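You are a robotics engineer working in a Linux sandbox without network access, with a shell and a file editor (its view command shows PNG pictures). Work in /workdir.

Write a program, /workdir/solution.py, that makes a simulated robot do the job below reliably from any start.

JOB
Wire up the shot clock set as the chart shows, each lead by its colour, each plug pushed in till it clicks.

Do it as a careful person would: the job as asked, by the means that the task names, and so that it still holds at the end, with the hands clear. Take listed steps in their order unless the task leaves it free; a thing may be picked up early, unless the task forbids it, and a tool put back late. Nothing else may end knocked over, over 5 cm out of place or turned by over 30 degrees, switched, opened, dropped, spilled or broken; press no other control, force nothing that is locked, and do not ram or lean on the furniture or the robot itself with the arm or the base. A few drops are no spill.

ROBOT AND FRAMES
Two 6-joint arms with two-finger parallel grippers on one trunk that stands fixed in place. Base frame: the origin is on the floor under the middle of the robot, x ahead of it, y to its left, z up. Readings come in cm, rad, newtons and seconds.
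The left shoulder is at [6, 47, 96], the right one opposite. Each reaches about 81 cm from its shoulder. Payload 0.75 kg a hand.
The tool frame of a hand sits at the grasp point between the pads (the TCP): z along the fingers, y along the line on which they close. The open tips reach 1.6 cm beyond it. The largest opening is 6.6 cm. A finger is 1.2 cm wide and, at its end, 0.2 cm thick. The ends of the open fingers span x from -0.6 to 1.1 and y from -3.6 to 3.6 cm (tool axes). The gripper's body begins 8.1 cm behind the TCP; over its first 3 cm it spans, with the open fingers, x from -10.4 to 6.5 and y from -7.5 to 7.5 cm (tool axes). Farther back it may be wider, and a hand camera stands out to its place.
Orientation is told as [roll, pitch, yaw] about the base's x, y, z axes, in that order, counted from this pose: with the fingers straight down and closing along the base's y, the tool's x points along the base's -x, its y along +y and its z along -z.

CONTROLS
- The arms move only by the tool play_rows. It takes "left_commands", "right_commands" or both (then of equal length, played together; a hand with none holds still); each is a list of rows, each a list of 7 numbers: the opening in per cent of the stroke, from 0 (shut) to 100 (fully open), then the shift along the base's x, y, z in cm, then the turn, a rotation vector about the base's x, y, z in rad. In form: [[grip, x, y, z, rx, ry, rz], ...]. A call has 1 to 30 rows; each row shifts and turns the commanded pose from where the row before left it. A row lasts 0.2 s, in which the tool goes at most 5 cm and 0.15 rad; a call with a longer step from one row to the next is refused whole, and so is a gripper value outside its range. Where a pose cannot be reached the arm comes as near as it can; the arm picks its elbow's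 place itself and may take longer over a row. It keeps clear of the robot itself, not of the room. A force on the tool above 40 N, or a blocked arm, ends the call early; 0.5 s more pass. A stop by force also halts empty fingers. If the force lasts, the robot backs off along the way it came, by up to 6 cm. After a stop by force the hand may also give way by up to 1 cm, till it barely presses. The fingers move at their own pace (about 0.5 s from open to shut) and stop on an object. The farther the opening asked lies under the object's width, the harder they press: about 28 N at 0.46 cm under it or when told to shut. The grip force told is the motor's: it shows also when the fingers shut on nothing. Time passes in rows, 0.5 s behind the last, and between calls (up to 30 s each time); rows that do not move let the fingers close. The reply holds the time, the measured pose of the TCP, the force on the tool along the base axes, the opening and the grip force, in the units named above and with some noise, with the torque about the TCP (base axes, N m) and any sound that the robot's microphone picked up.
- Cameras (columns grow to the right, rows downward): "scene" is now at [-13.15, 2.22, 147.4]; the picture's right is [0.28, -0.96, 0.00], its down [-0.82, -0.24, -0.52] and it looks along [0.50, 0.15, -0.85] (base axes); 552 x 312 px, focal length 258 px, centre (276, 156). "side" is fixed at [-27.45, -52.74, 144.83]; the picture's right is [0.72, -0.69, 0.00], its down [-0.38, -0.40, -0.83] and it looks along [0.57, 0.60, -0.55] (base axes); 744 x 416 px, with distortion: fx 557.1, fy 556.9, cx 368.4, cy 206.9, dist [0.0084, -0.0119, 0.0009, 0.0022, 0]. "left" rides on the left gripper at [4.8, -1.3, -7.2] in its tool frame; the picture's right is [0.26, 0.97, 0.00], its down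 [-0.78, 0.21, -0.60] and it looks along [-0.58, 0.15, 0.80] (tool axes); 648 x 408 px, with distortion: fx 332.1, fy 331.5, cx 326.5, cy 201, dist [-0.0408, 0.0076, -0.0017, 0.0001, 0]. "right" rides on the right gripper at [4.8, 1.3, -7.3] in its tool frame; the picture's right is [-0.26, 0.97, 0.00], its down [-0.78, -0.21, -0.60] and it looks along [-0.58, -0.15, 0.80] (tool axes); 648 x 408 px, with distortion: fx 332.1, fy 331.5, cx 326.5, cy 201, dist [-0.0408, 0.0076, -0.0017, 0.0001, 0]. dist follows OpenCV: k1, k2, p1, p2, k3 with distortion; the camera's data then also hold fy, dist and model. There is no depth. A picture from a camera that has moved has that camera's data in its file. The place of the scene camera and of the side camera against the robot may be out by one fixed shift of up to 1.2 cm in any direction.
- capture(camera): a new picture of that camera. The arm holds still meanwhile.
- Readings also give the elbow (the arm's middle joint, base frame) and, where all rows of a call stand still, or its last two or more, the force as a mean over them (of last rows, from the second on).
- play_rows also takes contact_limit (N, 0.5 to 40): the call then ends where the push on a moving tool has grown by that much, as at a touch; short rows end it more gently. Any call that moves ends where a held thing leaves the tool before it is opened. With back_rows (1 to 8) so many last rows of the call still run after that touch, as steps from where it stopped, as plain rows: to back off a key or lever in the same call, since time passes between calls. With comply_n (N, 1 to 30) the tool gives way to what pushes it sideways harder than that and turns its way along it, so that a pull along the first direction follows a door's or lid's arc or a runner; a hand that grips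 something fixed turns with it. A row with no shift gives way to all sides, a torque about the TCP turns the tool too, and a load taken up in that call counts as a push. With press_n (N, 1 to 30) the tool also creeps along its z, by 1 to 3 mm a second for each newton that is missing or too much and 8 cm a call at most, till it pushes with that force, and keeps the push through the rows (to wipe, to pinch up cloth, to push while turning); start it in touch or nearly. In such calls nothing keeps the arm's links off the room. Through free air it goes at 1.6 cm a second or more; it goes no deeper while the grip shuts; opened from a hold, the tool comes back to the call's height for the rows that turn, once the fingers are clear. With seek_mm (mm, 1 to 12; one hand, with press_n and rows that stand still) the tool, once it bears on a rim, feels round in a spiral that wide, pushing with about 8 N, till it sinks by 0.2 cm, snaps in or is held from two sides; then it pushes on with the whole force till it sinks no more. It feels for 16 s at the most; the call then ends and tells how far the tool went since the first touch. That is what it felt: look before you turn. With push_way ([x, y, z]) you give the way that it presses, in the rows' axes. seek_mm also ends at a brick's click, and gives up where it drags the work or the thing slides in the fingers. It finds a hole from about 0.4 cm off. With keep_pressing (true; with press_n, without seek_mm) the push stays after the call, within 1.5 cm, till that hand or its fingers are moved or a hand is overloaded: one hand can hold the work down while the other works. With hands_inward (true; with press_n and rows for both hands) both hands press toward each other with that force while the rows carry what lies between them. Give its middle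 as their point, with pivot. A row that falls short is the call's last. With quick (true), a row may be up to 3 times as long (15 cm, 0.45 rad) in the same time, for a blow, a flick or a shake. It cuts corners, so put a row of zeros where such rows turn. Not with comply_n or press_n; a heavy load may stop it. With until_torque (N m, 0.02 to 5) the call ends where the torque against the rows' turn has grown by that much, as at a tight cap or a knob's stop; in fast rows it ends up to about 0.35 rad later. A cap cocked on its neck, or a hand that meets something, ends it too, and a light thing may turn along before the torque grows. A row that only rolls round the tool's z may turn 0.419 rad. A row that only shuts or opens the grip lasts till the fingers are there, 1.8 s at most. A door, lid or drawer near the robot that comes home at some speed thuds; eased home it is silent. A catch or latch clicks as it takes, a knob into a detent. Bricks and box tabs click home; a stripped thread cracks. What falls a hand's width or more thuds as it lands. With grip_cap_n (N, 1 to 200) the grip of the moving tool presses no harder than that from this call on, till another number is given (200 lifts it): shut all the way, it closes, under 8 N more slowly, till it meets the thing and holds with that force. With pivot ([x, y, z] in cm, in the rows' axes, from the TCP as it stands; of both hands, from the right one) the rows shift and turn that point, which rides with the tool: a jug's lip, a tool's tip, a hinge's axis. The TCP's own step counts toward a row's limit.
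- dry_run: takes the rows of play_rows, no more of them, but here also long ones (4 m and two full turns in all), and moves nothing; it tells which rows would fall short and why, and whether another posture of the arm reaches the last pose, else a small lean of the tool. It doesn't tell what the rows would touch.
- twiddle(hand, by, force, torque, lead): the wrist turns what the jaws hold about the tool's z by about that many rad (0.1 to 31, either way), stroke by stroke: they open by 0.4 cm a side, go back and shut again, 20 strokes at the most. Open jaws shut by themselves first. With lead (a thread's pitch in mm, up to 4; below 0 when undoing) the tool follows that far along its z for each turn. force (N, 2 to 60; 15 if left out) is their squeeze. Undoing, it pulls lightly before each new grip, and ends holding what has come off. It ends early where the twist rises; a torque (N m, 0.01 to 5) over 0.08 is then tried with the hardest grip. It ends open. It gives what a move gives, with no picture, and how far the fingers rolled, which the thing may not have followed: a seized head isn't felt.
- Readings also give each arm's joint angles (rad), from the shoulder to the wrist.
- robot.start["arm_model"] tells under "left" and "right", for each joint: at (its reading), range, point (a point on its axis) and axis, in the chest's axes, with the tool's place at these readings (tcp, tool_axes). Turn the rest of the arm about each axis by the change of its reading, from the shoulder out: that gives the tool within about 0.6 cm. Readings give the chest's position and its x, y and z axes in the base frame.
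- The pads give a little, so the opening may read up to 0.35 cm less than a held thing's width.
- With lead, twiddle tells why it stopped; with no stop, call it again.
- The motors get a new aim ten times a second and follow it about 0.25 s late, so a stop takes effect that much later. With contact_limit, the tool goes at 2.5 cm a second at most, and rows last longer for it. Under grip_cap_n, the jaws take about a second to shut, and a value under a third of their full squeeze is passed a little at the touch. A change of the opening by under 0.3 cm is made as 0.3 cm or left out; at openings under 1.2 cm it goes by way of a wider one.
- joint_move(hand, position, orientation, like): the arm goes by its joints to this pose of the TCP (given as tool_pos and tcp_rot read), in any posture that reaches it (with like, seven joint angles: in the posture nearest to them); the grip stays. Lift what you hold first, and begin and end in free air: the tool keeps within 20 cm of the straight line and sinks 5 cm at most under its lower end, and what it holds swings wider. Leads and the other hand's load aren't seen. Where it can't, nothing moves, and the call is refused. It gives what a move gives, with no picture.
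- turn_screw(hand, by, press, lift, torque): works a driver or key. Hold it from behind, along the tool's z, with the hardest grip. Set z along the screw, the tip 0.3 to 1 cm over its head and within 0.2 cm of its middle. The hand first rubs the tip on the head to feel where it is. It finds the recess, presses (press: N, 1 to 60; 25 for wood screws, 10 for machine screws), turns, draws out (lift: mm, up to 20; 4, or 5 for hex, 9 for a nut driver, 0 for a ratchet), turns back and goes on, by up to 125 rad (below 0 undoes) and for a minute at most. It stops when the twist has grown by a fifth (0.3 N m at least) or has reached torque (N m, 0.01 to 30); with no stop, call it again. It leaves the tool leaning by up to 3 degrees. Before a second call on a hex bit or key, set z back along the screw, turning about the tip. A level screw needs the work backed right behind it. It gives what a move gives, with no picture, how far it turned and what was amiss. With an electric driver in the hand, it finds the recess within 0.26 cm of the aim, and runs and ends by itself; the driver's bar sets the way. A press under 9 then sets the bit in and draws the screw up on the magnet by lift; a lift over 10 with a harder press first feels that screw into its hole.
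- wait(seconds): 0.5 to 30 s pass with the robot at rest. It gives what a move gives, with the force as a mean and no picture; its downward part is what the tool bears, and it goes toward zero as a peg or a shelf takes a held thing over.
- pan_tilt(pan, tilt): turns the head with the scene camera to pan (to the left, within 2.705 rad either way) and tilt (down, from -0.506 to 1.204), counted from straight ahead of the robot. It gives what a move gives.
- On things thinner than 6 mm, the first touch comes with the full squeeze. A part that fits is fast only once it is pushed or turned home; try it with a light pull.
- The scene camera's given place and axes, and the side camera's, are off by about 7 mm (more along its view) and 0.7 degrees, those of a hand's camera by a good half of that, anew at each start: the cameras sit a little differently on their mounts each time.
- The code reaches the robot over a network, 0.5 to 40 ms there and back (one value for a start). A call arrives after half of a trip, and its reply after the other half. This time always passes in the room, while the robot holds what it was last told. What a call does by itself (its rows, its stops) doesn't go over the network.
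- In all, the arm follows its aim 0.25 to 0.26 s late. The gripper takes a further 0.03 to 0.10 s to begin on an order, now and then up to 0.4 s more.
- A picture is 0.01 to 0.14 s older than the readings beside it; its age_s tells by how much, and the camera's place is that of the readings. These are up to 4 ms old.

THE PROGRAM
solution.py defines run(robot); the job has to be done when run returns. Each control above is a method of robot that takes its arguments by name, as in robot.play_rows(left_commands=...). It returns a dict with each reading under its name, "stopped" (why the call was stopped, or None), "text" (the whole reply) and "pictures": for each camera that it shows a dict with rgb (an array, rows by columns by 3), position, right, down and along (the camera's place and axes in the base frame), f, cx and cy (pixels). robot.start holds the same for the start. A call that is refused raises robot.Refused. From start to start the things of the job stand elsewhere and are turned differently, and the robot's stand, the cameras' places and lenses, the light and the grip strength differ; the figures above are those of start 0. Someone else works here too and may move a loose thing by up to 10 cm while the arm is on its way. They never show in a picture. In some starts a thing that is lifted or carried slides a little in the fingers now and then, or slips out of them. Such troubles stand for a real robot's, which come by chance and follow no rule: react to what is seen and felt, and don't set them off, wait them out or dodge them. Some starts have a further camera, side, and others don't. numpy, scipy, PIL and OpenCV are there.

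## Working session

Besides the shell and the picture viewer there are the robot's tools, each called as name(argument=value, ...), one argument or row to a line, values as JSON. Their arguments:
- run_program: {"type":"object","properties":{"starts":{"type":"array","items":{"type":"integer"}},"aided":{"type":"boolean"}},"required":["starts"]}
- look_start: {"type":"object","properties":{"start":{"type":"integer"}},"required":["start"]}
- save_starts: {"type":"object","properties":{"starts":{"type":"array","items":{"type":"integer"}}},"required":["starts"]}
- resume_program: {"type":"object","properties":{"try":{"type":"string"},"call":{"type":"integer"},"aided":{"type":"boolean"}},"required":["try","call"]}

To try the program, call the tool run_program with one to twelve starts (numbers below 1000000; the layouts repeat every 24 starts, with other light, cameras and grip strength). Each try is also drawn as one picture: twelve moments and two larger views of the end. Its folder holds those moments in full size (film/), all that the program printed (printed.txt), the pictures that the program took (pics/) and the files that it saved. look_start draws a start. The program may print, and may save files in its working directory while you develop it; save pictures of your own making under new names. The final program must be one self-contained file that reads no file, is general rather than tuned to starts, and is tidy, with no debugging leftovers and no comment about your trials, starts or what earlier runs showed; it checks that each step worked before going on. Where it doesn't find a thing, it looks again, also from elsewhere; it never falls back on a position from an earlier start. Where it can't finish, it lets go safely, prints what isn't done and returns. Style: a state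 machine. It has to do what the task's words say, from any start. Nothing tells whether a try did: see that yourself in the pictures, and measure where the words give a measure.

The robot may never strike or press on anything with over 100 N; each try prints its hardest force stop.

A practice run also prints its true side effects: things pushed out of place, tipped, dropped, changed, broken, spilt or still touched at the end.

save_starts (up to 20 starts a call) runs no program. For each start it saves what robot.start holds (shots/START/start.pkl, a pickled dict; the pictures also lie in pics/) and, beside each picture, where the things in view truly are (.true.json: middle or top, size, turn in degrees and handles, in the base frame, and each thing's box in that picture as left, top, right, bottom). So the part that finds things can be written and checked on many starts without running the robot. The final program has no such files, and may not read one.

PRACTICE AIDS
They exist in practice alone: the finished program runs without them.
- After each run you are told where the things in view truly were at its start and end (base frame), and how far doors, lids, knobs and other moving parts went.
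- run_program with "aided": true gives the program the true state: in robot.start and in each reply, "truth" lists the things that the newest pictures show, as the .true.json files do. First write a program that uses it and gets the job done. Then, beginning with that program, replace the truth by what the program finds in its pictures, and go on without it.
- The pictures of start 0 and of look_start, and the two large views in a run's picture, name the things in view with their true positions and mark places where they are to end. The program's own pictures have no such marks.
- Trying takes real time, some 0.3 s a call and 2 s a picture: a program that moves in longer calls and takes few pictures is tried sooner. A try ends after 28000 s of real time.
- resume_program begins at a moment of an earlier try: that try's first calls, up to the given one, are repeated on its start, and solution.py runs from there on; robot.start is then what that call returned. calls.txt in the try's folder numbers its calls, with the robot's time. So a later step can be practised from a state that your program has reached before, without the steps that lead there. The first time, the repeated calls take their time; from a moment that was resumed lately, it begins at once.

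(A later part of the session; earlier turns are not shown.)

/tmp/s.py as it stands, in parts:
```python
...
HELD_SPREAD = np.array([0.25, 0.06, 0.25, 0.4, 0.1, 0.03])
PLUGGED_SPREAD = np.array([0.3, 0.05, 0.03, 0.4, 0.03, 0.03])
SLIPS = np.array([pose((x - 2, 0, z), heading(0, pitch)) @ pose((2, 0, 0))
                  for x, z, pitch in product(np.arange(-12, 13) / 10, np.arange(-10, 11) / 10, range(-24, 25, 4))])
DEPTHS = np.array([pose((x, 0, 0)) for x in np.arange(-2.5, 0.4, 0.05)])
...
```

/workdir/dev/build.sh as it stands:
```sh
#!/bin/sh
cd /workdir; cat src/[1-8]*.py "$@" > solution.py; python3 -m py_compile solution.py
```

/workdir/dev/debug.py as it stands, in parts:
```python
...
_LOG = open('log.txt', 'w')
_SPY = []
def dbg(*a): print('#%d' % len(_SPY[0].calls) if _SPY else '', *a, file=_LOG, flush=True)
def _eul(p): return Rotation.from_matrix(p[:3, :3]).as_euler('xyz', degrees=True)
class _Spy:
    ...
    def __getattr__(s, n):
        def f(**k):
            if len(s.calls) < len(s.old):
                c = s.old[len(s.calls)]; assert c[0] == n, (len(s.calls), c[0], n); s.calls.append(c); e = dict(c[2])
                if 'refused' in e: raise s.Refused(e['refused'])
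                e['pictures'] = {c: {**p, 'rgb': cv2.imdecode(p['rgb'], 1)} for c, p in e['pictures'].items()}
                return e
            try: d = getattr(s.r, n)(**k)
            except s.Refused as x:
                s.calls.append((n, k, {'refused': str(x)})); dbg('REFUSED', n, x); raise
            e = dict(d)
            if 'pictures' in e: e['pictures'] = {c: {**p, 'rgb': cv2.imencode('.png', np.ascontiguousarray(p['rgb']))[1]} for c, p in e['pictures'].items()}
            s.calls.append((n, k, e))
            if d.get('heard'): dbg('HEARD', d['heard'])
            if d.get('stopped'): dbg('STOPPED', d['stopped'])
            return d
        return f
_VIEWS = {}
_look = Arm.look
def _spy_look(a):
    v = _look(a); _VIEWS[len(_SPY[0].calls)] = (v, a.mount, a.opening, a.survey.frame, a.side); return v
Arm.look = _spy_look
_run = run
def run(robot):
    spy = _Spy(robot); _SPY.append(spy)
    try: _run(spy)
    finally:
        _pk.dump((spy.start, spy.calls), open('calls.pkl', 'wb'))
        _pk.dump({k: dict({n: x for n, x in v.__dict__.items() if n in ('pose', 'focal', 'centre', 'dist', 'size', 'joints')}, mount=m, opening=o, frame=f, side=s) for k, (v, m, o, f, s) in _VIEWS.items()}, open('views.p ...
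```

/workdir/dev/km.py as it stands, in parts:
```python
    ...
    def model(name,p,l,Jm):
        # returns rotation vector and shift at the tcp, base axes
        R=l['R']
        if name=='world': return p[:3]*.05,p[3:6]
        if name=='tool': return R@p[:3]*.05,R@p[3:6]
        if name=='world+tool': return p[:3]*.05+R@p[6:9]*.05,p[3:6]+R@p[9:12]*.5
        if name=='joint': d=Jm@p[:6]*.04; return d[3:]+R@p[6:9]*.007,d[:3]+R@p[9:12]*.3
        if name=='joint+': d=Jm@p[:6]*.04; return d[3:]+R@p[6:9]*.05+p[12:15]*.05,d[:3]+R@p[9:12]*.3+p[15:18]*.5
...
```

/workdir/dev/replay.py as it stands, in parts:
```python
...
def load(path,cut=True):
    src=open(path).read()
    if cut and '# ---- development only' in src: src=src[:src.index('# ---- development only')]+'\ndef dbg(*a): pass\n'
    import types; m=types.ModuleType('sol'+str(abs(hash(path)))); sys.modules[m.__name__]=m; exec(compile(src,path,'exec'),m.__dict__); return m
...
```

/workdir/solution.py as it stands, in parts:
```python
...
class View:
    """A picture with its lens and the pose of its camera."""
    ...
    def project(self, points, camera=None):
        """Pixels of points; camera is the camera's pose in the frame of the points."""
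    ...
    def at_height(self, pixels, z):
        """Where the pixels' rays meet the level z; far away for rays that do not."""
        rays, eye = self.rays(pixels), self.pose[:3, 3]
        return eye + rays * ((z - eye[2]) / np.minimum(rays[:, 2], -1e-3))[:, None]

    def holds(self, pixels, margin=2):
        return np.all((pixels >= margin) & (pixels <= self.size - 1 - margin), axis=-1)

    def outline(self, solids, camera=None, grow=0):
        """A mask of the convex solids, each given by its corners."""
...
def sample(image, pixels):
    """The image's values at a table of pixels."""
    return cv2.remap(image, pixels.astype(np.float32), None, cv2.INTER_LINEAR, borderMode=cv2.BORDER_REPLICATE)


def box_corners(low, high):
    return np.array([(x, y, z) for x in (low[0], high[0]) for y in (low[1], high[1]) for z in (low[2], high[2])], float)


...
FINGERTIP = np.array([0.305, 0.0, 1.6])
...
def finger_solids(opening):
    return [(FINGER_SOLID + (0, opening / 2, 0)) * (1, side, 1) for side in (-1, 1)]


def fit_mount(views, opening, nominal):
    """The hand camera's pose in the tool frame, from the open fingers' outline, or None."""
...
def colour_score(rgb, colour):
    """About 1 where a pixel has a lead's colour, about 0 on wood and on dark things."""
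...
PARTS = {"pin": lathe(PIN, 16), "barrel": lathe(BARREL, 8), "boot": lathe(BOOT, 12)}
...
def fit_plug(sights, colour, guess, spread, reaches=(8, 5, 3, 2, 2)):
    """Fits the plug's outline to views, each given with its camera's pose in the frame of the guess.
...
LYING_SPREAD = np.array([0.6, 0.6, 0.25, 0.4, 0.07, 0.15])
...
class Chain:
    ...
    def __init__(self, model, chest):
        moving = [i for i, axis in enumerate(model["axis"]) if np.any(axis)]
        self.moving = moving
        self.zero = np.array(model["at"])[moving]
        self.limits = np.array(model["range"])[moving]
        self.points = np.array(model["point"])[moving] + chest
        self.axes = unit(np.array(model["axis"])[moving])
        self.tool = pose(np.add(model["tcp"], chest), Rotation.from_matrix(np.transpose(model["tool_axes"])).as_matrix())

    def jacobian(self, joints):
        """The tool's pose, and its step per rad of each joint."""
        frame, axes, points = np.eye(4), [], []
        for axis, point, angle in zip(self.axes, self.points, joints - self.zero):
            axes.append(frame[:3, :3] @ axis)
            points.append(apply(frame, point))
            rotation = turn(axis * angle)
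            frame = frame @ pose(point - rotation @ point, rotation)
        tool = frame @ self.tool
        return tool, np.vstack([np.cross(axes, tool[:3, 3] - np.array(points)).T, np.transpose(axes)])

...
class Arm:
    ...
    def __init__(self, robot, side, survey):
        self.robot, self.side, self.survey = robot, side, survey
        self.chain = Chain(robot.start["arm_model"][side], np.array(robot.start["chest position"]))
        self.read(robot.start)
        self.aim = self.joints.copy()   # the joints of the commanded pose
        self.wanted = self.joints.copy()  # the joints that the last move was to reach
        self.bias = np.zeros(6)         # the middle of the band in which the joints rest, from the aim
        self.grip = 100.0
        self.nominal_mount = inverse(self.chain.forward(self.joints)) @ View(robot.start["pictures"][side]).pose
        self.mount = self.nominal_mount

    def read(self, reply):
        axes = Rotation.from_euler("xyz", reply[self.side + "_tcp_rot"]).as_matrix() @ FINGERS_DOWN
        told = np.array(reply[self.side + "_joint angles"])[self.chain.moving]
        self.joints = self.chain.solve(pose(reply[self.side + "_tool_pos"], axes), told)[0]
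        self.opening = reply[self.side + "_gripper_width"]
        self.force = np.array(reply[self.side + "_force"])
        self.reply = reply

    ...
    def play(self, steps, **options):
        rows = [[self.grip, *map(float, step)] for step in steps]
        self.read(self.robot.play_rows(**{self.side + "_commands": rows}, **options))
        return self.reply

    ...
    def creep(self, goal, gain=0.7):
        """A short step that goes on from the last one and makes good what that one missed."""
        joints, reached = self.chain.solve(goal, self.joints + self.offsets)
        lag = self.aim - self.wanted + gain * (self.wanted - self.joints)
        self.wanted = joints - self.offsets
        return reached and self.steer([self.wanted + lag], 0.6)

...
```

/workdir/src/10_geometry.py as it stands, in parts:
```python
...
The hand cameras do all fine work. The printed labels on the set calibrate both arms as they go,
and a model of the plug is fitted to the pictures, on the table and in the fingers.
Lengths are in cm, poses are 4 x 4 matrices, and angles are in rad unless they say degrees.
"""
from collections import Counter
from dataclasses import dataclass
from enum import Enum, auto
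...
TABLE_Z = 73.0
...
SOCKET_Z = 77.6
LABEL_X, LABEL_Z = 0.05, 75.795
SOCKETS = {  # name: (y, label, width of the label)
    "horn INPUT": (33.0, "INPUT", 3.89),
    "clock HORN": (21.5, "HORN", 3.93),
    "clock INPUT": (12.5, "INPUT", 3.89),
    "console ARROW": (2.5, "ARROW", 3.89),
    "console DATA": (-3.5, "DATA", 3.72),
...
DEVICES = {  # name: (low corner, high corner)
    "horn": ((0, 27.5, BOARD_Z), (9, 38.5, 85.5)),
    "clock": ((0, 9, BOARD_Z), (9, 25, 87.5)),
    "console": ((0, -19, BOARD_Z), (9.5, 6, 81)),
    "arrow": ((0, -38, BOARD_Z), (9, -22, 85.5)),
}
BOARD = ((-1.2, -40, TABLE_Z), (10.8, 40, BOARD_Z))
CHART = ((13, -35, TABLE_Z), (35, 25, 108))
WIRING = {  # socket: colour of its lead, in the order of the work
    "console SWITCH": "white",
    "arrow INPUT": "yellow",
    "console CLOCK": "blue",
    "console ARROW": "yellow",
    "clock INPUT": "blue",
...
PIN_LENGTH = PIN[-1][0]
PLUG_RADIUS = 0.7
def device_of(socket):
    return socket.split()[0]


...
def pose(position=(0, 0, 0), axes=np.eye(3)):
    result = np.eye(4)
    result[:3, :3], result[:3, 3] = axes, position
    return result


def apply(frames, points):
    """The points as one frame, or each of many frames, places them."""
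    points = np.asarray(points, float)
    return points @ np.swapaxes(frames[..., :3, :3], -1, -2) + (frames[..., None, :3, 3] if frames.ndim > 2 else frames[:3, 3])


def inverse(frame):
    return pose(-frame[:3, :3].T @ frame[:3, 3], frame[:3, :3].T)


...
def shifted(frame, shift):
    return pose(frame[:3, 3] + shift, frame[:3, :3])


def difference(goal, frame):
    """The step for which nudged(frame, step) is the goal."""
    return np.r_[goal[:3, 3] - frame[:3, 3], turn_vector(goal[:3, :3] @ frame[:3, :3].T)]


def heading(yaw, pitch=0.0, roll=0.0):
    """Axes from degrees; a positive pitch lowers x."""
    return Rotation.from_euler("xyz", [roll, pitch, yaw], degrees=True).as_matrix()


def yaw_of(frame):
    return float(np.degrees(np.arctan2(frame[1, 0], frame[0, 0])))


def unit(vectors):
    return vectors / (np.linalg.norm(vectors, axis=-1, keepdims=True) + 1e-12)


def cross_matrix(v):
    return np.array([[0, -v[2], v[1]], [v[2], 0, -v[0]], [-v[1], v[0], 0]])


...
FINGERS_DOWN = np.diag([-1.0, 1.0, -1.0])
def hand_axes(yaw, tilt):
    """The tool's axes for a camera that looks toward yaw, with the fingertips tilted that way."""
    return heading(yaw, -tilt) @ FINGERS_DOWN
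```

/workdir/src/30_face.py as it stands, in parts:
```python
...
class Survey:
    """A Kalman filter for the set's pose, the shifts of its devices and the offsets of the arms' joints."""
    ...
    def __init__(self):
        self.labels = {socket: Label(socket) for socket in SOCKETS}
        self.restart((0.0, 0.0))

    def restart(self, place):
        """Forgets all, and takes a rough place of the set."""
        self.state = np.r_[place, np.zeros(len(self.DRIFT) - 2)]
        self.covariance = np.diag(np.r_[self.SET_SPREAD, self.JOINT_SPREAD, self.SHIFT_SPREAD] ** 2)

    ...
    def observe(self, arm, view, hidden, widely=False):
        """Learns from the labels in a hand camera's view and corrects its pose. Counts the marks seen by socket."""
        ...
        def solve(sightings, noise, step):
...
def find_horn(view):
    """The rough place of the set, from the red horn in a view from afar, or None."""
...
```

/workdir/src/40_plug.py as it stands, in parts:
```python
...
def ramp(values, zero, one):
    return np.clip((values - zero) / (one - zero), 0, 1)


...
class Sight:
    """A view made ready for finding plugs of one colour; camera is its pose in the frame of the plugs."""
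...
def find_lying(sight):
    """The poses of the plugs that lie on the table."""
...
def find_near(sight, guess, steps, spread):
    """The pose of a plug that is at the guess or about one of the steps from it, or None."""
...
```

```bash
cd /workdir && cat > src/50_arm.py <<'E'
# ---------------------------------------------------------------------------- the arms

class Setback(Exception):
    """A step did not work."""


class Chain:
    """The kinematics of an arm with a base turn, a shoulder, an elbow and a ball wrist. Takes many poses at once."""

    def __init__(self, model, chest):
        self.moving = [i for i, axis in enumerate(model["axis"]) if np.any(axis)]
        self.given, self.limits, points, axes = (np.array(model[key])[self.moving] for key in ("at", "range", "point", "axis"))
        self.points, self.axes = points + chest, unit(axes)
        self.twists = np.array([pose(np.cross(point, axis), cross_matrix(axis)) for point, axis in zip(self.points, self.axes)])
        self.twists[:, 3] = 0
        self.tool = pose(np.add(model["tcp"], chest), Rotation.from_matrix(np.transpose(model["tool_axes"])).as_matrix())

    def links(self, joints):
        """How each link has moved from where the model gives it."""
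        angles = (joints - self.given)[..., None, None]
        moves = np.eye(4) + np.sin(angles) * self.twists + (1 - np.cos(angles)) * (self.twists @ self.twists)
        for i in range(1, 6):
            moves[..., i, :, :] = moves[..., i - 1, :, :] @ moves[..., i, :, :]
        return moves

    def forward(self, joints):
        return self.links(joints)[..., 5, :, :] @ self.tool

    def jacobian(self, joints):
        """The tool's pose, and its step per rad of each joint."""
        links = self.links(joints)
        tool = links[..., 5, :, :] @ self.tool
        axes = (links[..., :3, :3] @ self.axes[..., None])[..., 0]
        points = (links[..., :3, :3] @ self.points[..., None])[..., 0] + links[..., :3, 3]
        return tool, np.swapaxes(np.concatenate([np.cross(axes, tool[..., None, :3, 3] - points), axes], -1), -1, -2)

    def posture(self, goals):
        """The joints for a tool pose, with the elbow up and the wrist bent forward. Out of reach, the arm is straight."""
        shoulder, elbow, wrist = self.points[[1, 2, 4]]
        ahead = np.cross(self.axes[1], (0, 0, 1))
        upper, fore = (complex(limb @ ahead, limb[2]) for limb in (elbow - shoulder, wrist - elbow))
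        span = (goals @ np.r_[apply(inverse(self.tool), wrist), 1])[..., :3] - shoulder
        level = span[..., 0] + 1j * span[..., 1]
        target = np.abs(level) + 1j * span[..., 2]
        bend = np.arccos(np.clip((np.abs(target) ** 2 - abs(upper) ** 2 - abs(fore) ** 2) / abs(2 * upper * fore), -1, 1))
        joints = np.zeros(span.shape[:-1] + (6,))
        joints[..., 0] = self.given[0] + self.axes[0, 2] * np.angle(level / complex(*ahead[:2]))
        joints[..., 1] = self.given[1] + np.angle(upper * (abs(upper) + abs(fore) * np.exp(-1j * bend)) / target)
        joints[..., 2] = self.given[2] + bend - np.angle(upper / fore)
        straight, jacobian = self.jacobian(joints)
        roll, pitch = jacobian[..., 3:, 3], jacobian[..., 3:, 4]
        basis = np.stack([roll, pitch, np.cross(roll, pitch)], -2)
        rest = basis @ goals[..., :3, :3] @ np.swapaxes(basis @ straight[..., :3, :3], -1, -2)
        joints[..., 3] = np.arctan2(rest[..., 1, 0], -rest[..., 2, 0])
        joints[..., 4] = np.arccos(rest[..., 0, 0].clip(-1, 1))
        joints[..., 5] = np.arctan2(rest[..., 0, 1], rest[..., 0, 2])
        return joints

    def refine(self, joints, goal):
        """The joints close to the given ones that bring the tool exactly to the goal."""
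        weights = np.repeat([1.0, 20.0], 3)
        for _ in range(4):
            tool, jacobian = self.jacobian(joints)
            jacobian = jacobian * weights[:, None]
            joints = joints + np.linalg.solve(jacobian.T @ jacobian + 0.1 * np.eye(6), jacobian.T @ (difference(goal, tool) * weights))
        return joints

    def sweep(self, start, end):
        """A path on which the wrist's joints turn evenly and the others keep the tool on a straight line if they can."""
        places = self.forward(np.array([start, end]))[:, :3, 3]
        count = 2 + int(max(np.linalg.norm(places[1] - places[0]) / 2.5, np.abs(end - start).max() / 0.1))
        even, line = np.linspace(start, end, count), np.linspace(*places, count)
        path = even.copy()
        for _ in range(6):
            tools, jacobians = self.jacobian(path)
            misses = line - tools[:, :3, 3]
            path[:, :3] += (np.linalg.pinv(jacobians[:, :3, :3]) @ misses[..., None])[..., 0].clip(-0.2, 0.2)
        return path if np.abs(misses).max() < 0.05 and path[:, 2].min() > min(0.5, even[:, 2].min() - 0.05) else even


class Arm:
    """One arm. Its joints are as they are read; its poses are true ones, with the joints' offsets allowed for."""

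    STROKE = 6.6
    FRICTION = np.radians([0.14, 0.6, 0.43, 0.2, 0.2, 0.2])  # how far each joint trails its aim
    STIFFNESS = np.array([5800, 26500, 26000, 7000, 18000, 6000])  # N cm per rad
    EASE = np.radians([20, 20, 25, 35, 16, 25])  # within this of its bounds, a joint counts as strained

    def __init__(self, robot, side, survey):
        self.robot, self.side, self.survey = robot, side, survey
        self.chain = Chain(robot.start["arm_model"][side], np.array(robot.start["chest position"]))
        self.bounds = self.chain.limits + np.radians([7, -7])
        self.bounds[2], self.bounds[4, 0] = np.radians([25, 158]), np.radians(11)
        self.read(robot.start)
        self.aim = self.joints  # the joints of the commanded pose
        self.wanted = self.joints  # the joints that the last move was to reach
        self.lean = np.zeros(6)  # which way each joint went last, from -1 to 1
        self.bias = np.zeros(6)  # how far the aim must lead for a joint without friction
        self.grip = 100.0
        self.clicked = False
        self.nominal_mount = inverse(self.chain.forward(self.joints)) @ View(robot.start["pictures"][side]).pose
        self.mount = self.nominal_mount

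    def read(self, reply):
        axes = Rotation.from_euler("xyz", reply[self.side + "_tcp_rot"]).as_matrix() @ FINGERS_DOWN
        told = np.array(reply[self.side + "_joint angles"])[self.chain.moving]
        self.joints = self.chain.refine(told, pose(reply[self.side + "_tool_pos"], axes))
        self.opening = reply[self.side + "_gripper_width"]

    @property
    def offsets(self):
        return self.survey.state[self.survey.JOINTS[self.side]]

    @property
    def tool(self):
        return self.place(self.joints)

    def place(self, joints):
        return self.chain.forward(joints + self.offsets)

    def posture(self, tools):
        return self.chain.posture(tools) - self.offsets

    def strain(self, joints):
        """0 for an easy posture, more near a limit or a straight elbow or wrist, infinite when too near."""
        room = np.minimum(joints - self.bounds[:, 0], self.bounds[:, 1] - joints)
        return np.where(room.min(-1) > 0, np.square(ramp(room, self.EASE, 0)).sum(-1), np.inf)

    def look(self):
        view = View(self.robot.capture(camera=self.side)["pictures"][self.side])
        self.joints = view.joints = self.chain.refine(self.joints, view.pose @ inverse(self.nominal_mount))
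        view.pose = self.tool @ self.mount
        fingers = finger_solids(self.opening)
        view.fingers = view.outline(fingers, self.mount, grow=2)
        view.near_finger = view.outline([fingers[int(self.mount[1, 3] > 0)]], self.mount, grow=2)
        return view

    def play(self, steps):
        reply = self.robot.play_rows(**{self.side + "_commands": [[self.grip, *map(float, step)] for step in steps]})
        self.read(reply)
        self.clicked |= any(sound in str(reply.get("heard")) for sound in ("snap", "click"))
        if reply["stopped"]:
            self.aim = self.wanted = self.joints
            raise Setback(f"the {self.side} arm was stopped: {reply['stopped']}")

    def set_opening(self, opening):
        self.grip = float(np.clip(100 * opening / self.STROKE, 0, 100))
        self.play(np.zeros((2, 6)))

    def steer(self, aims, pace):
        """Takes the commanded pose through the poses of these joints, by at most pace in a row."""
        steps, poses = [], self.chain.forward(np.array([self.aim, *aims]))
        for here, there in zip(poses, poses[1:]):
            step = difference(there, here)
            count = int(np.ceil(max(np.linalg.norm(step[:3]) / pace, np.linalg.norm(step[3:]) / 0.14, 1e-6)))
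            steps += [step / count] * count
        steps.append(np.zeros(6))
        for first in range(0, len(steps), 30):
            self.play(steps[first:first + 30])
        self.aim = aims[-1]

    def give(self, joints, force):
        """How far the joints' aims must lead for the tool to push with a force."""
        return np.asarray(force, float) @ self.chain.jacobian(joints + self.offsets)[1][..., :3, :] / self.STIFFNESS

    def drive(self, path, pace, force=(0, 0, 0)):
        """Goes along a path of joints, with the aims leading for friction and for a push."""
        leans = np.tanh(np.diff(path, axis=0) / 0.001)
        self.wanted, self.lean = path[-1], leans[-1]
        self.steer(path + self.bias + self.FRICTION * np.vstack([leans[0], leans]) + self.give(path, force), pace)

    def follow(self, path, pace=3.0, gain=0.4):
        """Goes along a path through free air, checks that it got there, and learns from what it missed."""
        self.drive(path, pace)
        miss = difference(self.place(self.wanted), self.tool)
        dbg('    follow', self.side, len(path), np.degrees(self.joints).round(), 'miss', miss[:3], np.degrees(self.wanted - self.joints))
        if np.linalg.norm(miss[:3]) > 1.5 or np.linalg.norm(miss[3:]) > 0.08:
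            self.aim, self.wanted = self.joints + self.bias + self.FRICTION * self.lean, self.joints
            raise Setback(f"the {self.side} arm fell short")
        self.bias += gain * np.clip(self.wanted - self.joints, -0.015, 0.015)

    def reach(self, tool):
        """The joints for a pose close by."""
        joints = self.posture(tool)
        if joints[2] < 0.3 or joints[4] < 0.07 or np.abs(joints - self.joints).max() > 1.5:
            raise Setback(f"the {self.side} arm cannot go on from its posture")
        return joints

    def glide(self, tool, pace=2.0):
        self.follow(self.chain.sweep(self.joints, self.reach(tool)), pace)

    def creep(self, tool, gain=0.7):
        """A short step that goes on from the last one and makes good what that one missed."""
        joints = self.reach(tool)
        lean = np.where(np.abs(joints - self.joints) > 0.002, np.sign(joints - self.joints), self.lean)
        lead = self.aim - self.wanted + gain * (self.wanted - self.joints).clip(-0.02, 0.02)
        lead += 0.6 * self.FRICTION * (lean - self.lean)
        self.wanted, self.lean = joints, lean
        self.steer([joints + lead], 0.6)
        dbg('    creep', self.side, difference(tool, self.tool)[:3], np.degrees(self.wanted - self.joints))

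    def relax(self):
        """Stays where it is, without pushing."""
        self.wanted, self.lean = self.joints, np.zeros(6)
        self.steer([self.joints + self.bias], 1.0)


E
cat > src/60_room.py <<'E'
# ---------------------------------------------------------------------------- planning

FIXTURES = [((-60, -200, 0), (200, 200, TABLE_Z - 0.8)),  # the table; fingertips may brush it
            ((-60, -70, 0), (17, 70, 84)),  # the robot's deck
            ((-60, 66, 0), (200, 200, 200))]  # the wall at the left
HAND_BODY = [((-2, -7.5, -10.3), (3.3, 7.5, -8)), ((4, -2.8, -9.4), (6.6, 2.8, -7.3)),
             ((-11.5, -2.7, -14.4), (-4, 2.7, -10.2)), ((-3.8, -3.5, -23.5), (3.5, 3.5, -10.3))]
PINCH = np.array([0.305, 0.0, 1.2])  # where a plug's axis is to pass between the pads
BUTTON_Z = 77.2
TWIST = 12  # degrees to each side


def hand_points(opening, hold):
    """Points on the hand and on the plug that it holds, and the room that each of them needs."""
    points = [point for low, high in HAND_BODY
              for point in product(*(np.linspace(a, b, 2 + int((b - a) / 3.5)) for a, b in zip(low, high)))]
    for z in (1.6, 0.6, -0.5, -2, -3.5, -5, -7):
        flare = min((1.6 - z) / 6.6, 1)
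        points += product((-0.2 - 2.7 * flare, 0.3, 0.8 + 2.1 * flare),
                          [side * (opening / 2 + out) for side in (-1, 1) for out in (0, 0.17 + 2.55 * flare)], [z])
    points = np.array(points)
    needs = np.clip(0.15 + 0.07 * (1.6 - points[:, 2]), 0, 0.8)
    if hold is None:
        return points, needs
    plug = apply(hold, [(x, 0, 0) for x in range(-4, 4)])
    return np.vstack([points, plug]), np.r_[needs, np.full(len(plug), PLUG_RADIUS)]


def grip_pose(tilt, roll=0.0, yaw=0.0, along=-1.9):
    """The tool's pose in the frame of the plug that it grips."""
    return pose((along, 0, 0), heading(yaw, 0, roll)) @ pose(axes=hand_axes(0, tilt)) @ pose(-PINCH)


def backed(tools, distance):
    return tools @ pose((0, 0, -distance))


def upright(plug):
    """The plug's pose, turned about its axis till its y lies in the plane of the frame's x and y."""
    return pose(plug[:3, 3], heading(yaw_of(plug), -np.degrees(np.arcsin(plug[2, 0]))))


def squared(hold):
    """A held plug's pose in the tool frame, turned about its axis till its y is the way the fingers close."""
    axis = hold[:3, 0]
    across = unit(np.array([0, 1, 0]) - axis * axis[1])
    return pose(hold[:3, 3], np.c_[axis, across, np.cross(axis, across)])


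def plugging(socket, hold, depth, roll, offset=(0, 0)):
    """The tool's pose for the held plug's tip to be that deep in a socket."""
    return socket @ pose((depth - PIN_LENGTH, *offset), heading(0, 0, roll)) @ inverse(squared(hold))


STYLES = np.array(list(product((30, 36, 15, 0), (0, -12, 12, -24, 24), (0, -12, 12, -24, 24),
                               (-1.9, -1.5, -2.3, -1.1), (3.0, 2.3))))  # tilt, roll, yaw, along, opening
GRIPS = np.array([grip_pose(*style[:4]) for style in STYLES])
USUAL_HOLD = inverse(GRIPS[0])


@dataclass
class Grasp:
    cost: float
    arm: Arm
    plug: np.ndarray
    style: int
    direct: bool  # whether this arm can plug it in with this grip


class Planner:
    """Knows what stands and lies about, and chooses ways, views and grips."""

    def __init__(self, survey):
        self.survey = survey
        self.plugged = set()  # the sockets that have a plug, home or not
        self.button = None
        self.overviews = deque(maxlen=8)

    def solids(self, spare=None):
        """The boxes of the set with its plugs, each as (frame, low corner, high corner)."""
        if not self.survey.placed:
            return []
        return [(self.survey.frame(), *BOARD), (self.survey.frame(), *CHART),
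                *((self.survey.frame(device), *box) for device, box in DEVICES.items()),
                *((self.survey.socket(name), (-5, -0.75, -0.9), (0, 0.75, 0.75)) for name in self.plugged - {spare})]

    def clearance(self, tools, opening, hold=None, spare=None):
        """The room that the hand has to spare at each pose; spare is a socket whose plug does not count."""
        points, needs = hand_points(opening, hold)
        boxes = self.solids(spare) + [(np.eye(4), *box) for box in FIXTURES]
        if self.button is not None:
            boxes.append((pose(self.button), (-1.5, -1.5, -3), (1.5, 1.5, 0.3)))
        result = np.inf
        for frame, low, high in boxes:
            local = apply(inverse(frame) @ tools, points)
            gaps = np.maximum(low - local, local - high)
            distances = np.linalg.norm(gaps.clip(0), axis=-1) + gaps.max(-1).clip(None, 0)
            result = np.minimum(result, (distances - needs).min(-1))
        return result

    def route(self, arm, goal, hold=None):
        """A clear path from the arm's joints to those of the goal."""
        opening = max(arm.opening, arm.grip * arm.STROKE / 100)
        ends = arm.place(np.array([arm.joints, goal]))
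        enough = min(1.5, self.clearance(ends, opening, hold).min())
        best, best_cost = None, np.inf
        for height, back in ((0, 0), *product((83, 89, 96), (0, 5))):
            raised = ends.copy()
            raised[:, 0, 3] -= back
            raised[:, 2, 3] = np.maximum(ends[:, 2, 3], height)
            stops = [arm.joints, *(via for via, moved in zip(arm.posture(raised), np.any(raised != ends, (1, 2)))
                                   if moved and arm.strain(via) < np.inf), goal]
            path = np.vstack([arm.joints, *(arm.chain.sweep(a, b)[1:] for a, b in zip(stops, stops[1:]))])
            room = self.clearance(arm.place(path), opening, hold).min()
            cost = len(path) + 40 * max(enough - room, 0)
            if room > min(0, enough - 0.1) and cost < best_cost:
                best, best_cost = path, cost
        if best is None:
            raise Setback(f"the {arm.side} arm has no clear way")
        return best

    def vantage(self, arm, point, distance, yaw, tilt):
        """The cost and the joints of an easy pose that sees the point between the open fingertips, about that way."""
        eye = arm.mount[:3, 3]
        aimed = eye + distance * unit(FINGERTIP - eye)
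        changes = np.array(list(product(range(-45, 46, 15), range(-30, 31, 10), range(-30, 31, 15))))
        tools = np.array([pose(point, heading(yaw + more_yaw, 0, roll) @ hand_axes(0, tilt + more_tilt))
                          for more_yaw, more_tilt, roll in changes]) @ pose(-aimed)
        joints = arm.posture(tools)
        costs = np.square(changes / (30, 17, 20)).sum(1) + 2 * arm.strain(joints) + 0.3 * np.abs(joints[:, 3])
        costs[self.clearance(tools, arm.STROKE) < 1.5] = np.inf
        return costs.min(), joints[costs.argmin()]

    def note(self, view):
        """Takes in a view of the table: what it hides, where the table is not bare, and where the button is."""
        view.hidden = view.fingers | view.outline([apply(frame, box_corners(low, high))
                                                   for frame, low, high in self.solids()[2:]], grow=3)
        red, _, blue = np.moveaxis(cv2.GaussianBlur(view.rgb, (0, 0), 1), -1, 0)
        wood = ramp((red - blue) / (red + 10), 0.12, 0.25)
        view.clutter = np.max([0.6 * (1 - wood), *(colour_score(view.rgb, colour) for colour in set(WIRING.values()))], 0)
        self.overviews.append(view)
        button = colour_score(view.rgb, "red") * ~view.hidden
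        ring = np.array([heading(angle)[:, 0] for angle in range(0, 360, 20)])
        for middle in view.at_height(cv2.connectedComponentsWithStats((button > 0.5).astype(np.uint8))[3], BUTTON_Z)[1:]:
            if sample(button, view.project([middle + 0.55 * ring])).mean() > 0.8 > 4 * sample(wood, view.project([middle + 1.4 * ring])).mean():
                self.button = middle
                dbg('      button', middle)

    def clutter(self, points, views):
        """From 0 where the table is bare to 1, by the last of the views that shows each point."""
        result = np.full(points.shape[:-1], 0.25)
        for view in views:
            pixels = view.project(points)
            shown = view.holds(pixels) & (sample(view.hidden.astype(np.uint8), pixels) == 0)
            result = np.where(shown, sample(view.clutter, pixels), result)
        return result

    def twist(self, arm, socket, hold):
        """The cost and the middle of the easiest range of rolls in which the arm can push a plug home."""
        rolls, frame = np.arange(-48, 49, 3), self.survey.socket(socket)
        tools = np.array([[plugging(frame, hold, depth, roll) for depth in (-5, -1, PIN_LENGTH + 0.3)] for roll in rolls])
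        joints = arm.posture(tools)
        room = self.clearance(backed(tools, 0.3), 1.4, spare=socket).min(1)
        costs = arm.strain(joints).max(1) + np.where(room > 0, 0.5 * ramp(room, 0.5, 0), np.inf)
        half = TWIST // 3 + 1
        windows = [slice(i - half, i + half + 1) for i in range(half, len(rolls) - half)]
        return min((1.5 * costs[window].max() + (rolls[window].mean() / 30) ** 2
                    + 0.3 * np.ptp(joints[window], axis=(0, 1)).max() ** 2, rolls[window].mean()) for window in windows)

    def grasp(self, arm, plug, view, plugging_cost, staging_cost, failed):
        """The best way for the arm to grip a lying plug, given what the next step costs and the styles that failed."""
        tilt, roll, yaw, along, opening = STYLES.T
        tools = upright(plug) @ GRIPS
        joints = arm.posture(np.array([tools, backed(tools, 7)]))
        slack = (opening - 2 * PLUG_RADIUS / np.cos(np.radians(yaw)) - np.abs(np.tan(np.radians(yaw)))) / 2
        sequel = np.where(tilt >= 30, min(plugging_cost, staging_cost), staging_cost)
        costs = (sequel + 1.5 * arm.strain(joints).max(0) + 0.3 * np.ptp(joints, axis=0).max(1) ** 2
                 + 0.2 * np.abs(joints[0, :, 3]) + 0.03 * np.abs(tilt - 30) + 1.2 * (roll / 24) ** 2 + 1.5 * (yaw / 24) ** 2
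                 + 0.8 * np.abs(along - STYLES[0, 3]) + 2 * ramp(slack, 0.8, 0) ** 2)
        for style in failed:
            costs += 2.5 * np.exp(-np.square((STYLES - STYLES[style]) / (40, 20, 20, 0.6, 1.2)).sum(1))
        for width in np.unique(opening):
            some = opening == width
            landing = apply(tools[some], [(x, side * y, PINCH[2]) for x in (-0.4, 0.05, 0.55, 1.0) for side in (-1, 1)
                                          for y in np.linspace(1.05, width / 2 + 0.45, 4)])
            landing[..., 2] = plug[2, 3] - 0.2
            room = np.minimum(self.clearance(tools[some], width), self.clearance(backed(tools[some], 4), width))
            costs[some] += 12 * self.clutter(landing, [view]).mean(1) + np.where(room > 0, 0, np.inf)
        best = costs.argmin()
        return Grasp(costs[best], arm, plug, best, tilt[best] >= 30 and plugging_cost <= staging_cost)

    def spot(self, giver, hold, taker, socket):
        """The giver's tool pose that lays the held plug on bare table, where the taker has an easy grip."""
        mouth = self.survey.socket(socket)[:3, 3]
        plugs = np.array([pose((mouth[0] - back, mouth[1] + aside, TABLE_Z + PLUG_RADIUS), axes)
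                          for axes in map(heading, range(-60, 61, 20))
                          for back, aside in product(np.arange(7, 27, 1.5), np.arange(-42, 43, 1.5))])
        rolls = np.array([0, -12, 12])
        turns = np.array([pose(axes=heading(0, 0, roll)) for roll in rolls])
        giving, taking = (plugs[:, None] @ turns @ inverse(squared(held)) for held in (hold, USUAL_HOLD))
        given, taken = (1.5 * arm.strain(arm.posture(tools)) + 0.5 * (rolls / 12) ** 2
                        for arm, tools in ((giver, giving), (taker, taking)))
        ground = self.clutter(apply(plugs, list(product(np.arange(-5, 3.6, 0.5), np.arange(-2.5, 2.6, 0.5), [-0.4]))), self.overviews)
        costs = (given.min(1) + 2 * taken.min(1) + 15 * ground.mean(1) + (1 - plugs[:, 0, 0])
                 + 0.06 * np.linalg.norm(plugs[:, :3, 3] - mouth + (10, 0, 0), axis=1))
        for index in np.argsort(costs)[:400]:
            tool = giving[index, given[index].argmin()]
            lifted = np.array([backed(tool, 7), backed(taking[index, taken[index].argmin()], 7)])
            if (costs[index] + giver.strain(giver.posture(lifted[0])) + taker.strain(taker.posture(lifted[1])) < np.inf
                    and self.clearance(np.array([tool, *lifted, *taking[index]]), 3.0).min() > 0.3):
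                dbg('      spot', plugs[index, :3, 3], round(yaw_of(plugs[index])), round(costs[index], 2), round(ground[index].mean(), 2))
                return tool
        raise Setback("there is no place to lay the plug down")


E
cat > src/70_job.py <<'E'
# ---------------------------------------------------------------------------- the job

class State(Enum):
    LOCATE = auto()  # find the set with the head camera
    SURVEY = auto()  # calibrate the arms on the labels
    CHOOSE = auto()  # take the next socket
    SEARCH = auto()  # find a plug of its colour and a grip for it
    SCOUT = auto()  # look at where the plug is to go
    GRASP = auto()
    STAGE = auto()  # lay the plug down for the other hand or a better grip
    CARRY = auto()
    DOCK = auto()  # bring the tip into the socket
    SEAT = auto()  # push and twist till it clicks
    RELEASE = auto()
    REGRIP = auto()  # take hold again of a plug that is not home
    RECOVER = auto()
    INSPECT = auto()
    FINISH = auto()
    DONE = auto()


class Job:
    """The state machine. Each state is the method of its name, which returns the next state."""

    TRIES = 9
    HEAD_TURNS = [(0.1, 0.85), (0.4, 0.8), (-0.2, 0.75), (0.25, 0.6)]
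    SURVEY_VIEWS = {  # (y on the set, distance, yaw, tilt)
        "left": [(29, 31, 0, 5), (16, 21, 15, 25), (3, 26, -15, 10), (31, 21, 0, 25)],
        "right": [(-16, 31, 0, 5), (-7, 21, 0, 25), (-2, 26, 25, 10), (-27, 21, 0, 25)]}
    DOCK_OFFSETS = [(0, 0), (0, -0.18), (0, 0.18), (0.18, 0), (-0.18, 0), (0, -0.34), (0, 0.34)]
    FIRMEST = {"horn": 11.5, "clock": 10.5, "console": 14.0, "arrow": 11.5}  # N; a device slides under more
    STAGING_COST = 4.0

    def __init__(self, robot):
        self.robot = robot
        self.calibration = Survey()
        self.planner = Planner(self.calibration)
        self.arms = [Arm(robot, side, self.calibration) for side in ("left", "right")]
        self.arm = self.arms[0]  # the one at work; the other is parked
        self.seated, self.tries, self.pushes = set(), Counter(), Counter()
        self.surveys = self.inspections = 0
        self.last_seen = {}  # colour: where a plug of it lay
        self.failed_styles = []
        self.socket = self.plan = self.taker = self.trouble = None
        self.hold = None  # the held plug's pose in the tool frame
        self.roll, self.offset = 0.0, (0, 0)

    def run(self):
        state = State.LOCATE
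        while state is not State.DONE:
            dbg(state.name, self.socket, self.arm.side)
            try:
                state = getattr(self, state.name.lower())()
            except (Setback, self.robot.Refused) as setback:
                print(f"{state.name.lower()}, {self.socket or 'the set'}: {setback}")
                dbg('SETBACK', setback)
                if state in (State.RECOVER, State.FINISH):
                    state = State.CHOOSE if state is State.RECOVER else State.DONE
                else:
                    state, self.trouble = State.RECOVER, state
        undone = [f"{socket} ({colour})" for socket, colour in WIRING.items() if socket not in self.seated]
        print("Not done: " + ", ".join(undone) if undone else "All plugs are home.")

    # ------------------------------------------------------------------------ moving and looking

    @property
    def colour(self):
        return WIRING[self.socket]

    def park(self, arm):
        joints = arm.chain.posture(pose((30, arm.chain.points[0, 1], 104), FINGERS_DOWN))
        if np.abs(joints - arm.joints).max() > 0.1:
            arm.follow(self.planner.route(arm, joints, self.hold if arm is self.arm else None), 4.0)

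    def travel(self, arm, joints):
        """Takes an arm to a posture, after the other one has made room."""
        for other in self.arms:
            if other is not arm:
                self.park(other)
        self.arm = arm
        if np.abs(joints - arm.joints).max() > 0.02:
            arm.follow(self.planner.route(arm, joints, self.hold), 4.0 if self.hold is None else 2.5)

    def look_at(self, point, distance, yaw, tilt, arms=None):
        """A view of a point, taken with the open hand that gets it most easily."""
        options = [(*self.planner.vantage(arm, point, distance, yaw, tilt), arm) for arm in arms or self.arms]
        cost, joints, arm = min(options, key=lambda option: option[0] + (option[2] is not self.arm))
        if cost == np.inf:
            return None
        arm.grip = 100.0
        self.travel(arm, joints)
        return arm.look()

    def look_down(self, point, yaw=0, arms=None):
        view = self.look_at((*point[:2], TABLE_Z), 30, yaw, -27, arms)
        if view is not None:
            self.planner.note(view)
        return view

    def read_labels(self, view, widely=False):
        """Learns from the labels in a view, and counts the marks that it saw by socket."""
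        hidden = view.fingers.copy()
        plugs = [self.calibration.socket(name) for name in self.planner.plugged]
        if self.hold is not None:
            plugs.append(self.arm.tool @ self.hold)
        hidden |= view.outline([apply(plug, PARTS["barrel"]) for plug in plugs], grow=2)
        seen = self.calibration.observe(self.arm, view, hidden, widely)
        dbg('    labels', dict(seen), self.calibration.state[:3], np.degrees(self.calibration.state[3:6]), np.degrees(self.arm.offsets).round(1), self.calibration.state[18:].reshape(4, 3)[:, :2].ravel())
        return seen

    def doubt_device(self, spread):
        self.calibration.doubt(Survey.SHIFTS[device_of(self.socket)], (spread, spread / 2, spread / 10))

    def check_hold(self, view):
        """Finds out how the plug sits in the fingers."""
        if self.arm.opening < 0.9:
            self.hold = None
            raise Setback("the plug has slipped out")
        sight = Sight(view, self.arm.mount, self.colour, view.near_finger)
        hold = find_near(sight, self.hold, SLIPS, HELD_SPREAD)
        if hold is None:
            raise Setback("the plug is not seen in the fingers")
        self.hold = hold
        dbg('    hold', apply(inverse(USUAL_HOLD) @ hold, [3, 0, 0]), _eul(inverse(USUAL_HOLD) @ hold), self.arm.opening)

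    def well_held(self):
        """Whether the pads have the plug by its barrel, and not at their very ends."""
        along = (PINCH[0] - self.hold[0, 3]) / self.hold[0, 0]
        return -2.75 < along < -0.8 and -0.3 < apply(self.hold, (along, 0, 0))[2] < 1.6

    def depth_seen(self, view):
        """How deep the view shows a plug in the socket, or None."""
        socket = self.calibration.socket(self.socket)
        plug = find_near(Sight(view, view.pose, self.colour, view.fingers), socket, DEPTHS, PLUGGED_SPREAD)
        dbg('    depth seen', None if plug is None else apply(inverse(socket) @ plug, (PIN_LENGTH, 0, 0)))
        return None if plug is None else apply(inverse(socket) @ plug, (PIN_LENGTH, 0, 0))[0]

    def examine(self):
        """How deep a plug is in the socket, or None if no view from any side shows one."""
        for yaw, tilt in ((0, 15), (30, 10), (-30, 10)):
            view = self.look_at(apply(self.calibration.socket(self.socket), (-1, 0, 0)), 17, yaw, tilt)
            if view is not None:
                self.doubt_device(0.1)
                self.read_labels(view)
                depth = self.depth_seen(view)
                if depth is not None:
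                    return depth
        return None

    def at_depth(self, depth, twist=0.0):
        return plugging(self.calibration.socket(self.socket), self.hold, depth, self.roll + twist, self.offset)

    def depth(self):
        """How deep the held plug's tip is in the socket, as far as the arm can tell."""
        dbg('      tip', apply(inverse(self.calibration.socket(self.socket)) @ self.arm.tool @ self.hold, (PIN_LENGTH, 0, 0)) + (PIN_LENGTH - 3, 0, 0), _truth(self))
        return apply(inverse(self.calibration.socket(self.socket)) @ self.arm.tool @ self.hold, (PIN_LENGTH, 0, 0))[0]

    def stroke(self, depths, twists):
        """The path on which the held plug goes from one depth and twist to another."""
        return np.array([self.arm.reach(self.at_depth(*step)) for step in np.linspace(*zip(depths, twists), 6)])

    def let_go(self, distance):
        """Opens the fingers and draws them back."""
        self.hold = None
        self.arm.set_opening(3.0)
        self.arm.glide(backed(self.arm.tool, distance))

    def best_taker(self):
        """The cost for each arm to plug in at this socket, and the arm that does it best."""
        costs = {arm: self.planner.twist(arm, self.socket, USUAL_HOLD)[0] for arm in self.arms}
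        taker = min(costs, key=costs.get)
        dbg('    takers', {arm.side: round(cost, 2) for arm, cost in costs.items()})
        if costs[taker] == np.inf:
            raise Setback("no arm reaches the socket")
        return costs, taker

    # ------------------------------------------------------------------------ the states

    def locate(self):
        self.surveys += 1
        self.calibration.trusted = False
        for arm in self.arms:
            self.park(arm)
        for pan, tilt in self.HEAD_TURNS:
            self.robot.pan_tilt(pan=pan, tilt=tilt)
            place = find_horn(View(self.robot.capture(camera="scene")["pictures"]["scene"]))
            if place is not None:
                self.calibration.restart(place)
                return State.SURVEY
        raise Setback("the set is not in sight")

    def survey(self):
        for arm in self.arms:
            for y in (40, 20, 30):
                view = self.look_down(apply(self.calibration.frame(), (-20, y * np.sign(arm.chain.points[0, 1]), 0)), arms=[arm])
                mount = view and fit_mount([view], arm.opening, arm.nominal_mount)
                if mount is not None:
                    arm.mount = mount
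                    break
            good = 0
            for y, *way in self.SURVEY_VIEWS[arm.side]:
                view = self.look_at(apply(self.calibration.frame(), (0, y, LABEL_Z)), *way, arms=[arm])
                good += view is not None and self.read_labels(view, widely=True).total() > 0
            if good < 3:
                raise Setback(f"the {arm.side} camera does not find the labels")
        self.planner.overviews.clear()
        self.calibration.trusted = True
        return State.CHOOSE

    def choose(self):
        if not self.calibration.trusted:
            return State.LOCATE if self.surveys < 5 else State.FINISH
        due = [socket for socket in WIRING if socket not in self.seated and self.tries[socket] < self.TRIES]
        if not due:
            return State.INSPECT if self.inspections < 3 else State.FINISH
        socket = min(due, key=lambda name: self.tries[name] // 4)
        if socket != self.socket:
            self.socket, self.failed_styles = socket, []
        self.tries[socket] += 1
        return State.REGRIP if socket in self.planner.plugged else State.SEARCH

    def search(self):
        costs, self.taker = self.best_taker()
        frame = self.calibration.frame()
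        start = self.last_seen.get(self.colour, self.calibration.socket(self.socket)[:3, 3])
        stations = [apply(frame, (-17, y, 0)) for y in range(-42, 55, 12)]
        stations.sort(key=lambda station: abs(station[1] - start[1]))
        looks = [(start, 0)] * (self.colour in self.last_seen) + [(station, 0) for station in stations]
        looks += [(station + (x, 6, 0), yaw) for station in stations for x, yaw in ((7, 30), (-7, -30))]
        loose = sum(colour == self.colour and socket not in self.planner.plugged for socket, colour in WIRING.items())
        options, patience = [], 3
        for point, yaw in looks:
            view = self.look_down(point, yaw)
            for plug in find_lying(Sight(view, view.pose, self.colour, view.hidden)) if view else []:
                if self.planner.button is None or np.linalg.norm(apply(plug, (-1.5, 0, 0))[:2] - self.planner.button[:2]) > 2:
                    options += [self.planner.grasp(arm, plug, view, costs[arm], costs[self.taker] + self.STAGING_COST,
                                                   self.failed_styles) for arm in self.arms]
                    dbg('    options', [(g.arm.side, round(g.cost, 2), STYLES[g.style], g.direct) for g in options[-2:]])
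                    self.last_seen[self.colour] = plug[:3, 3]
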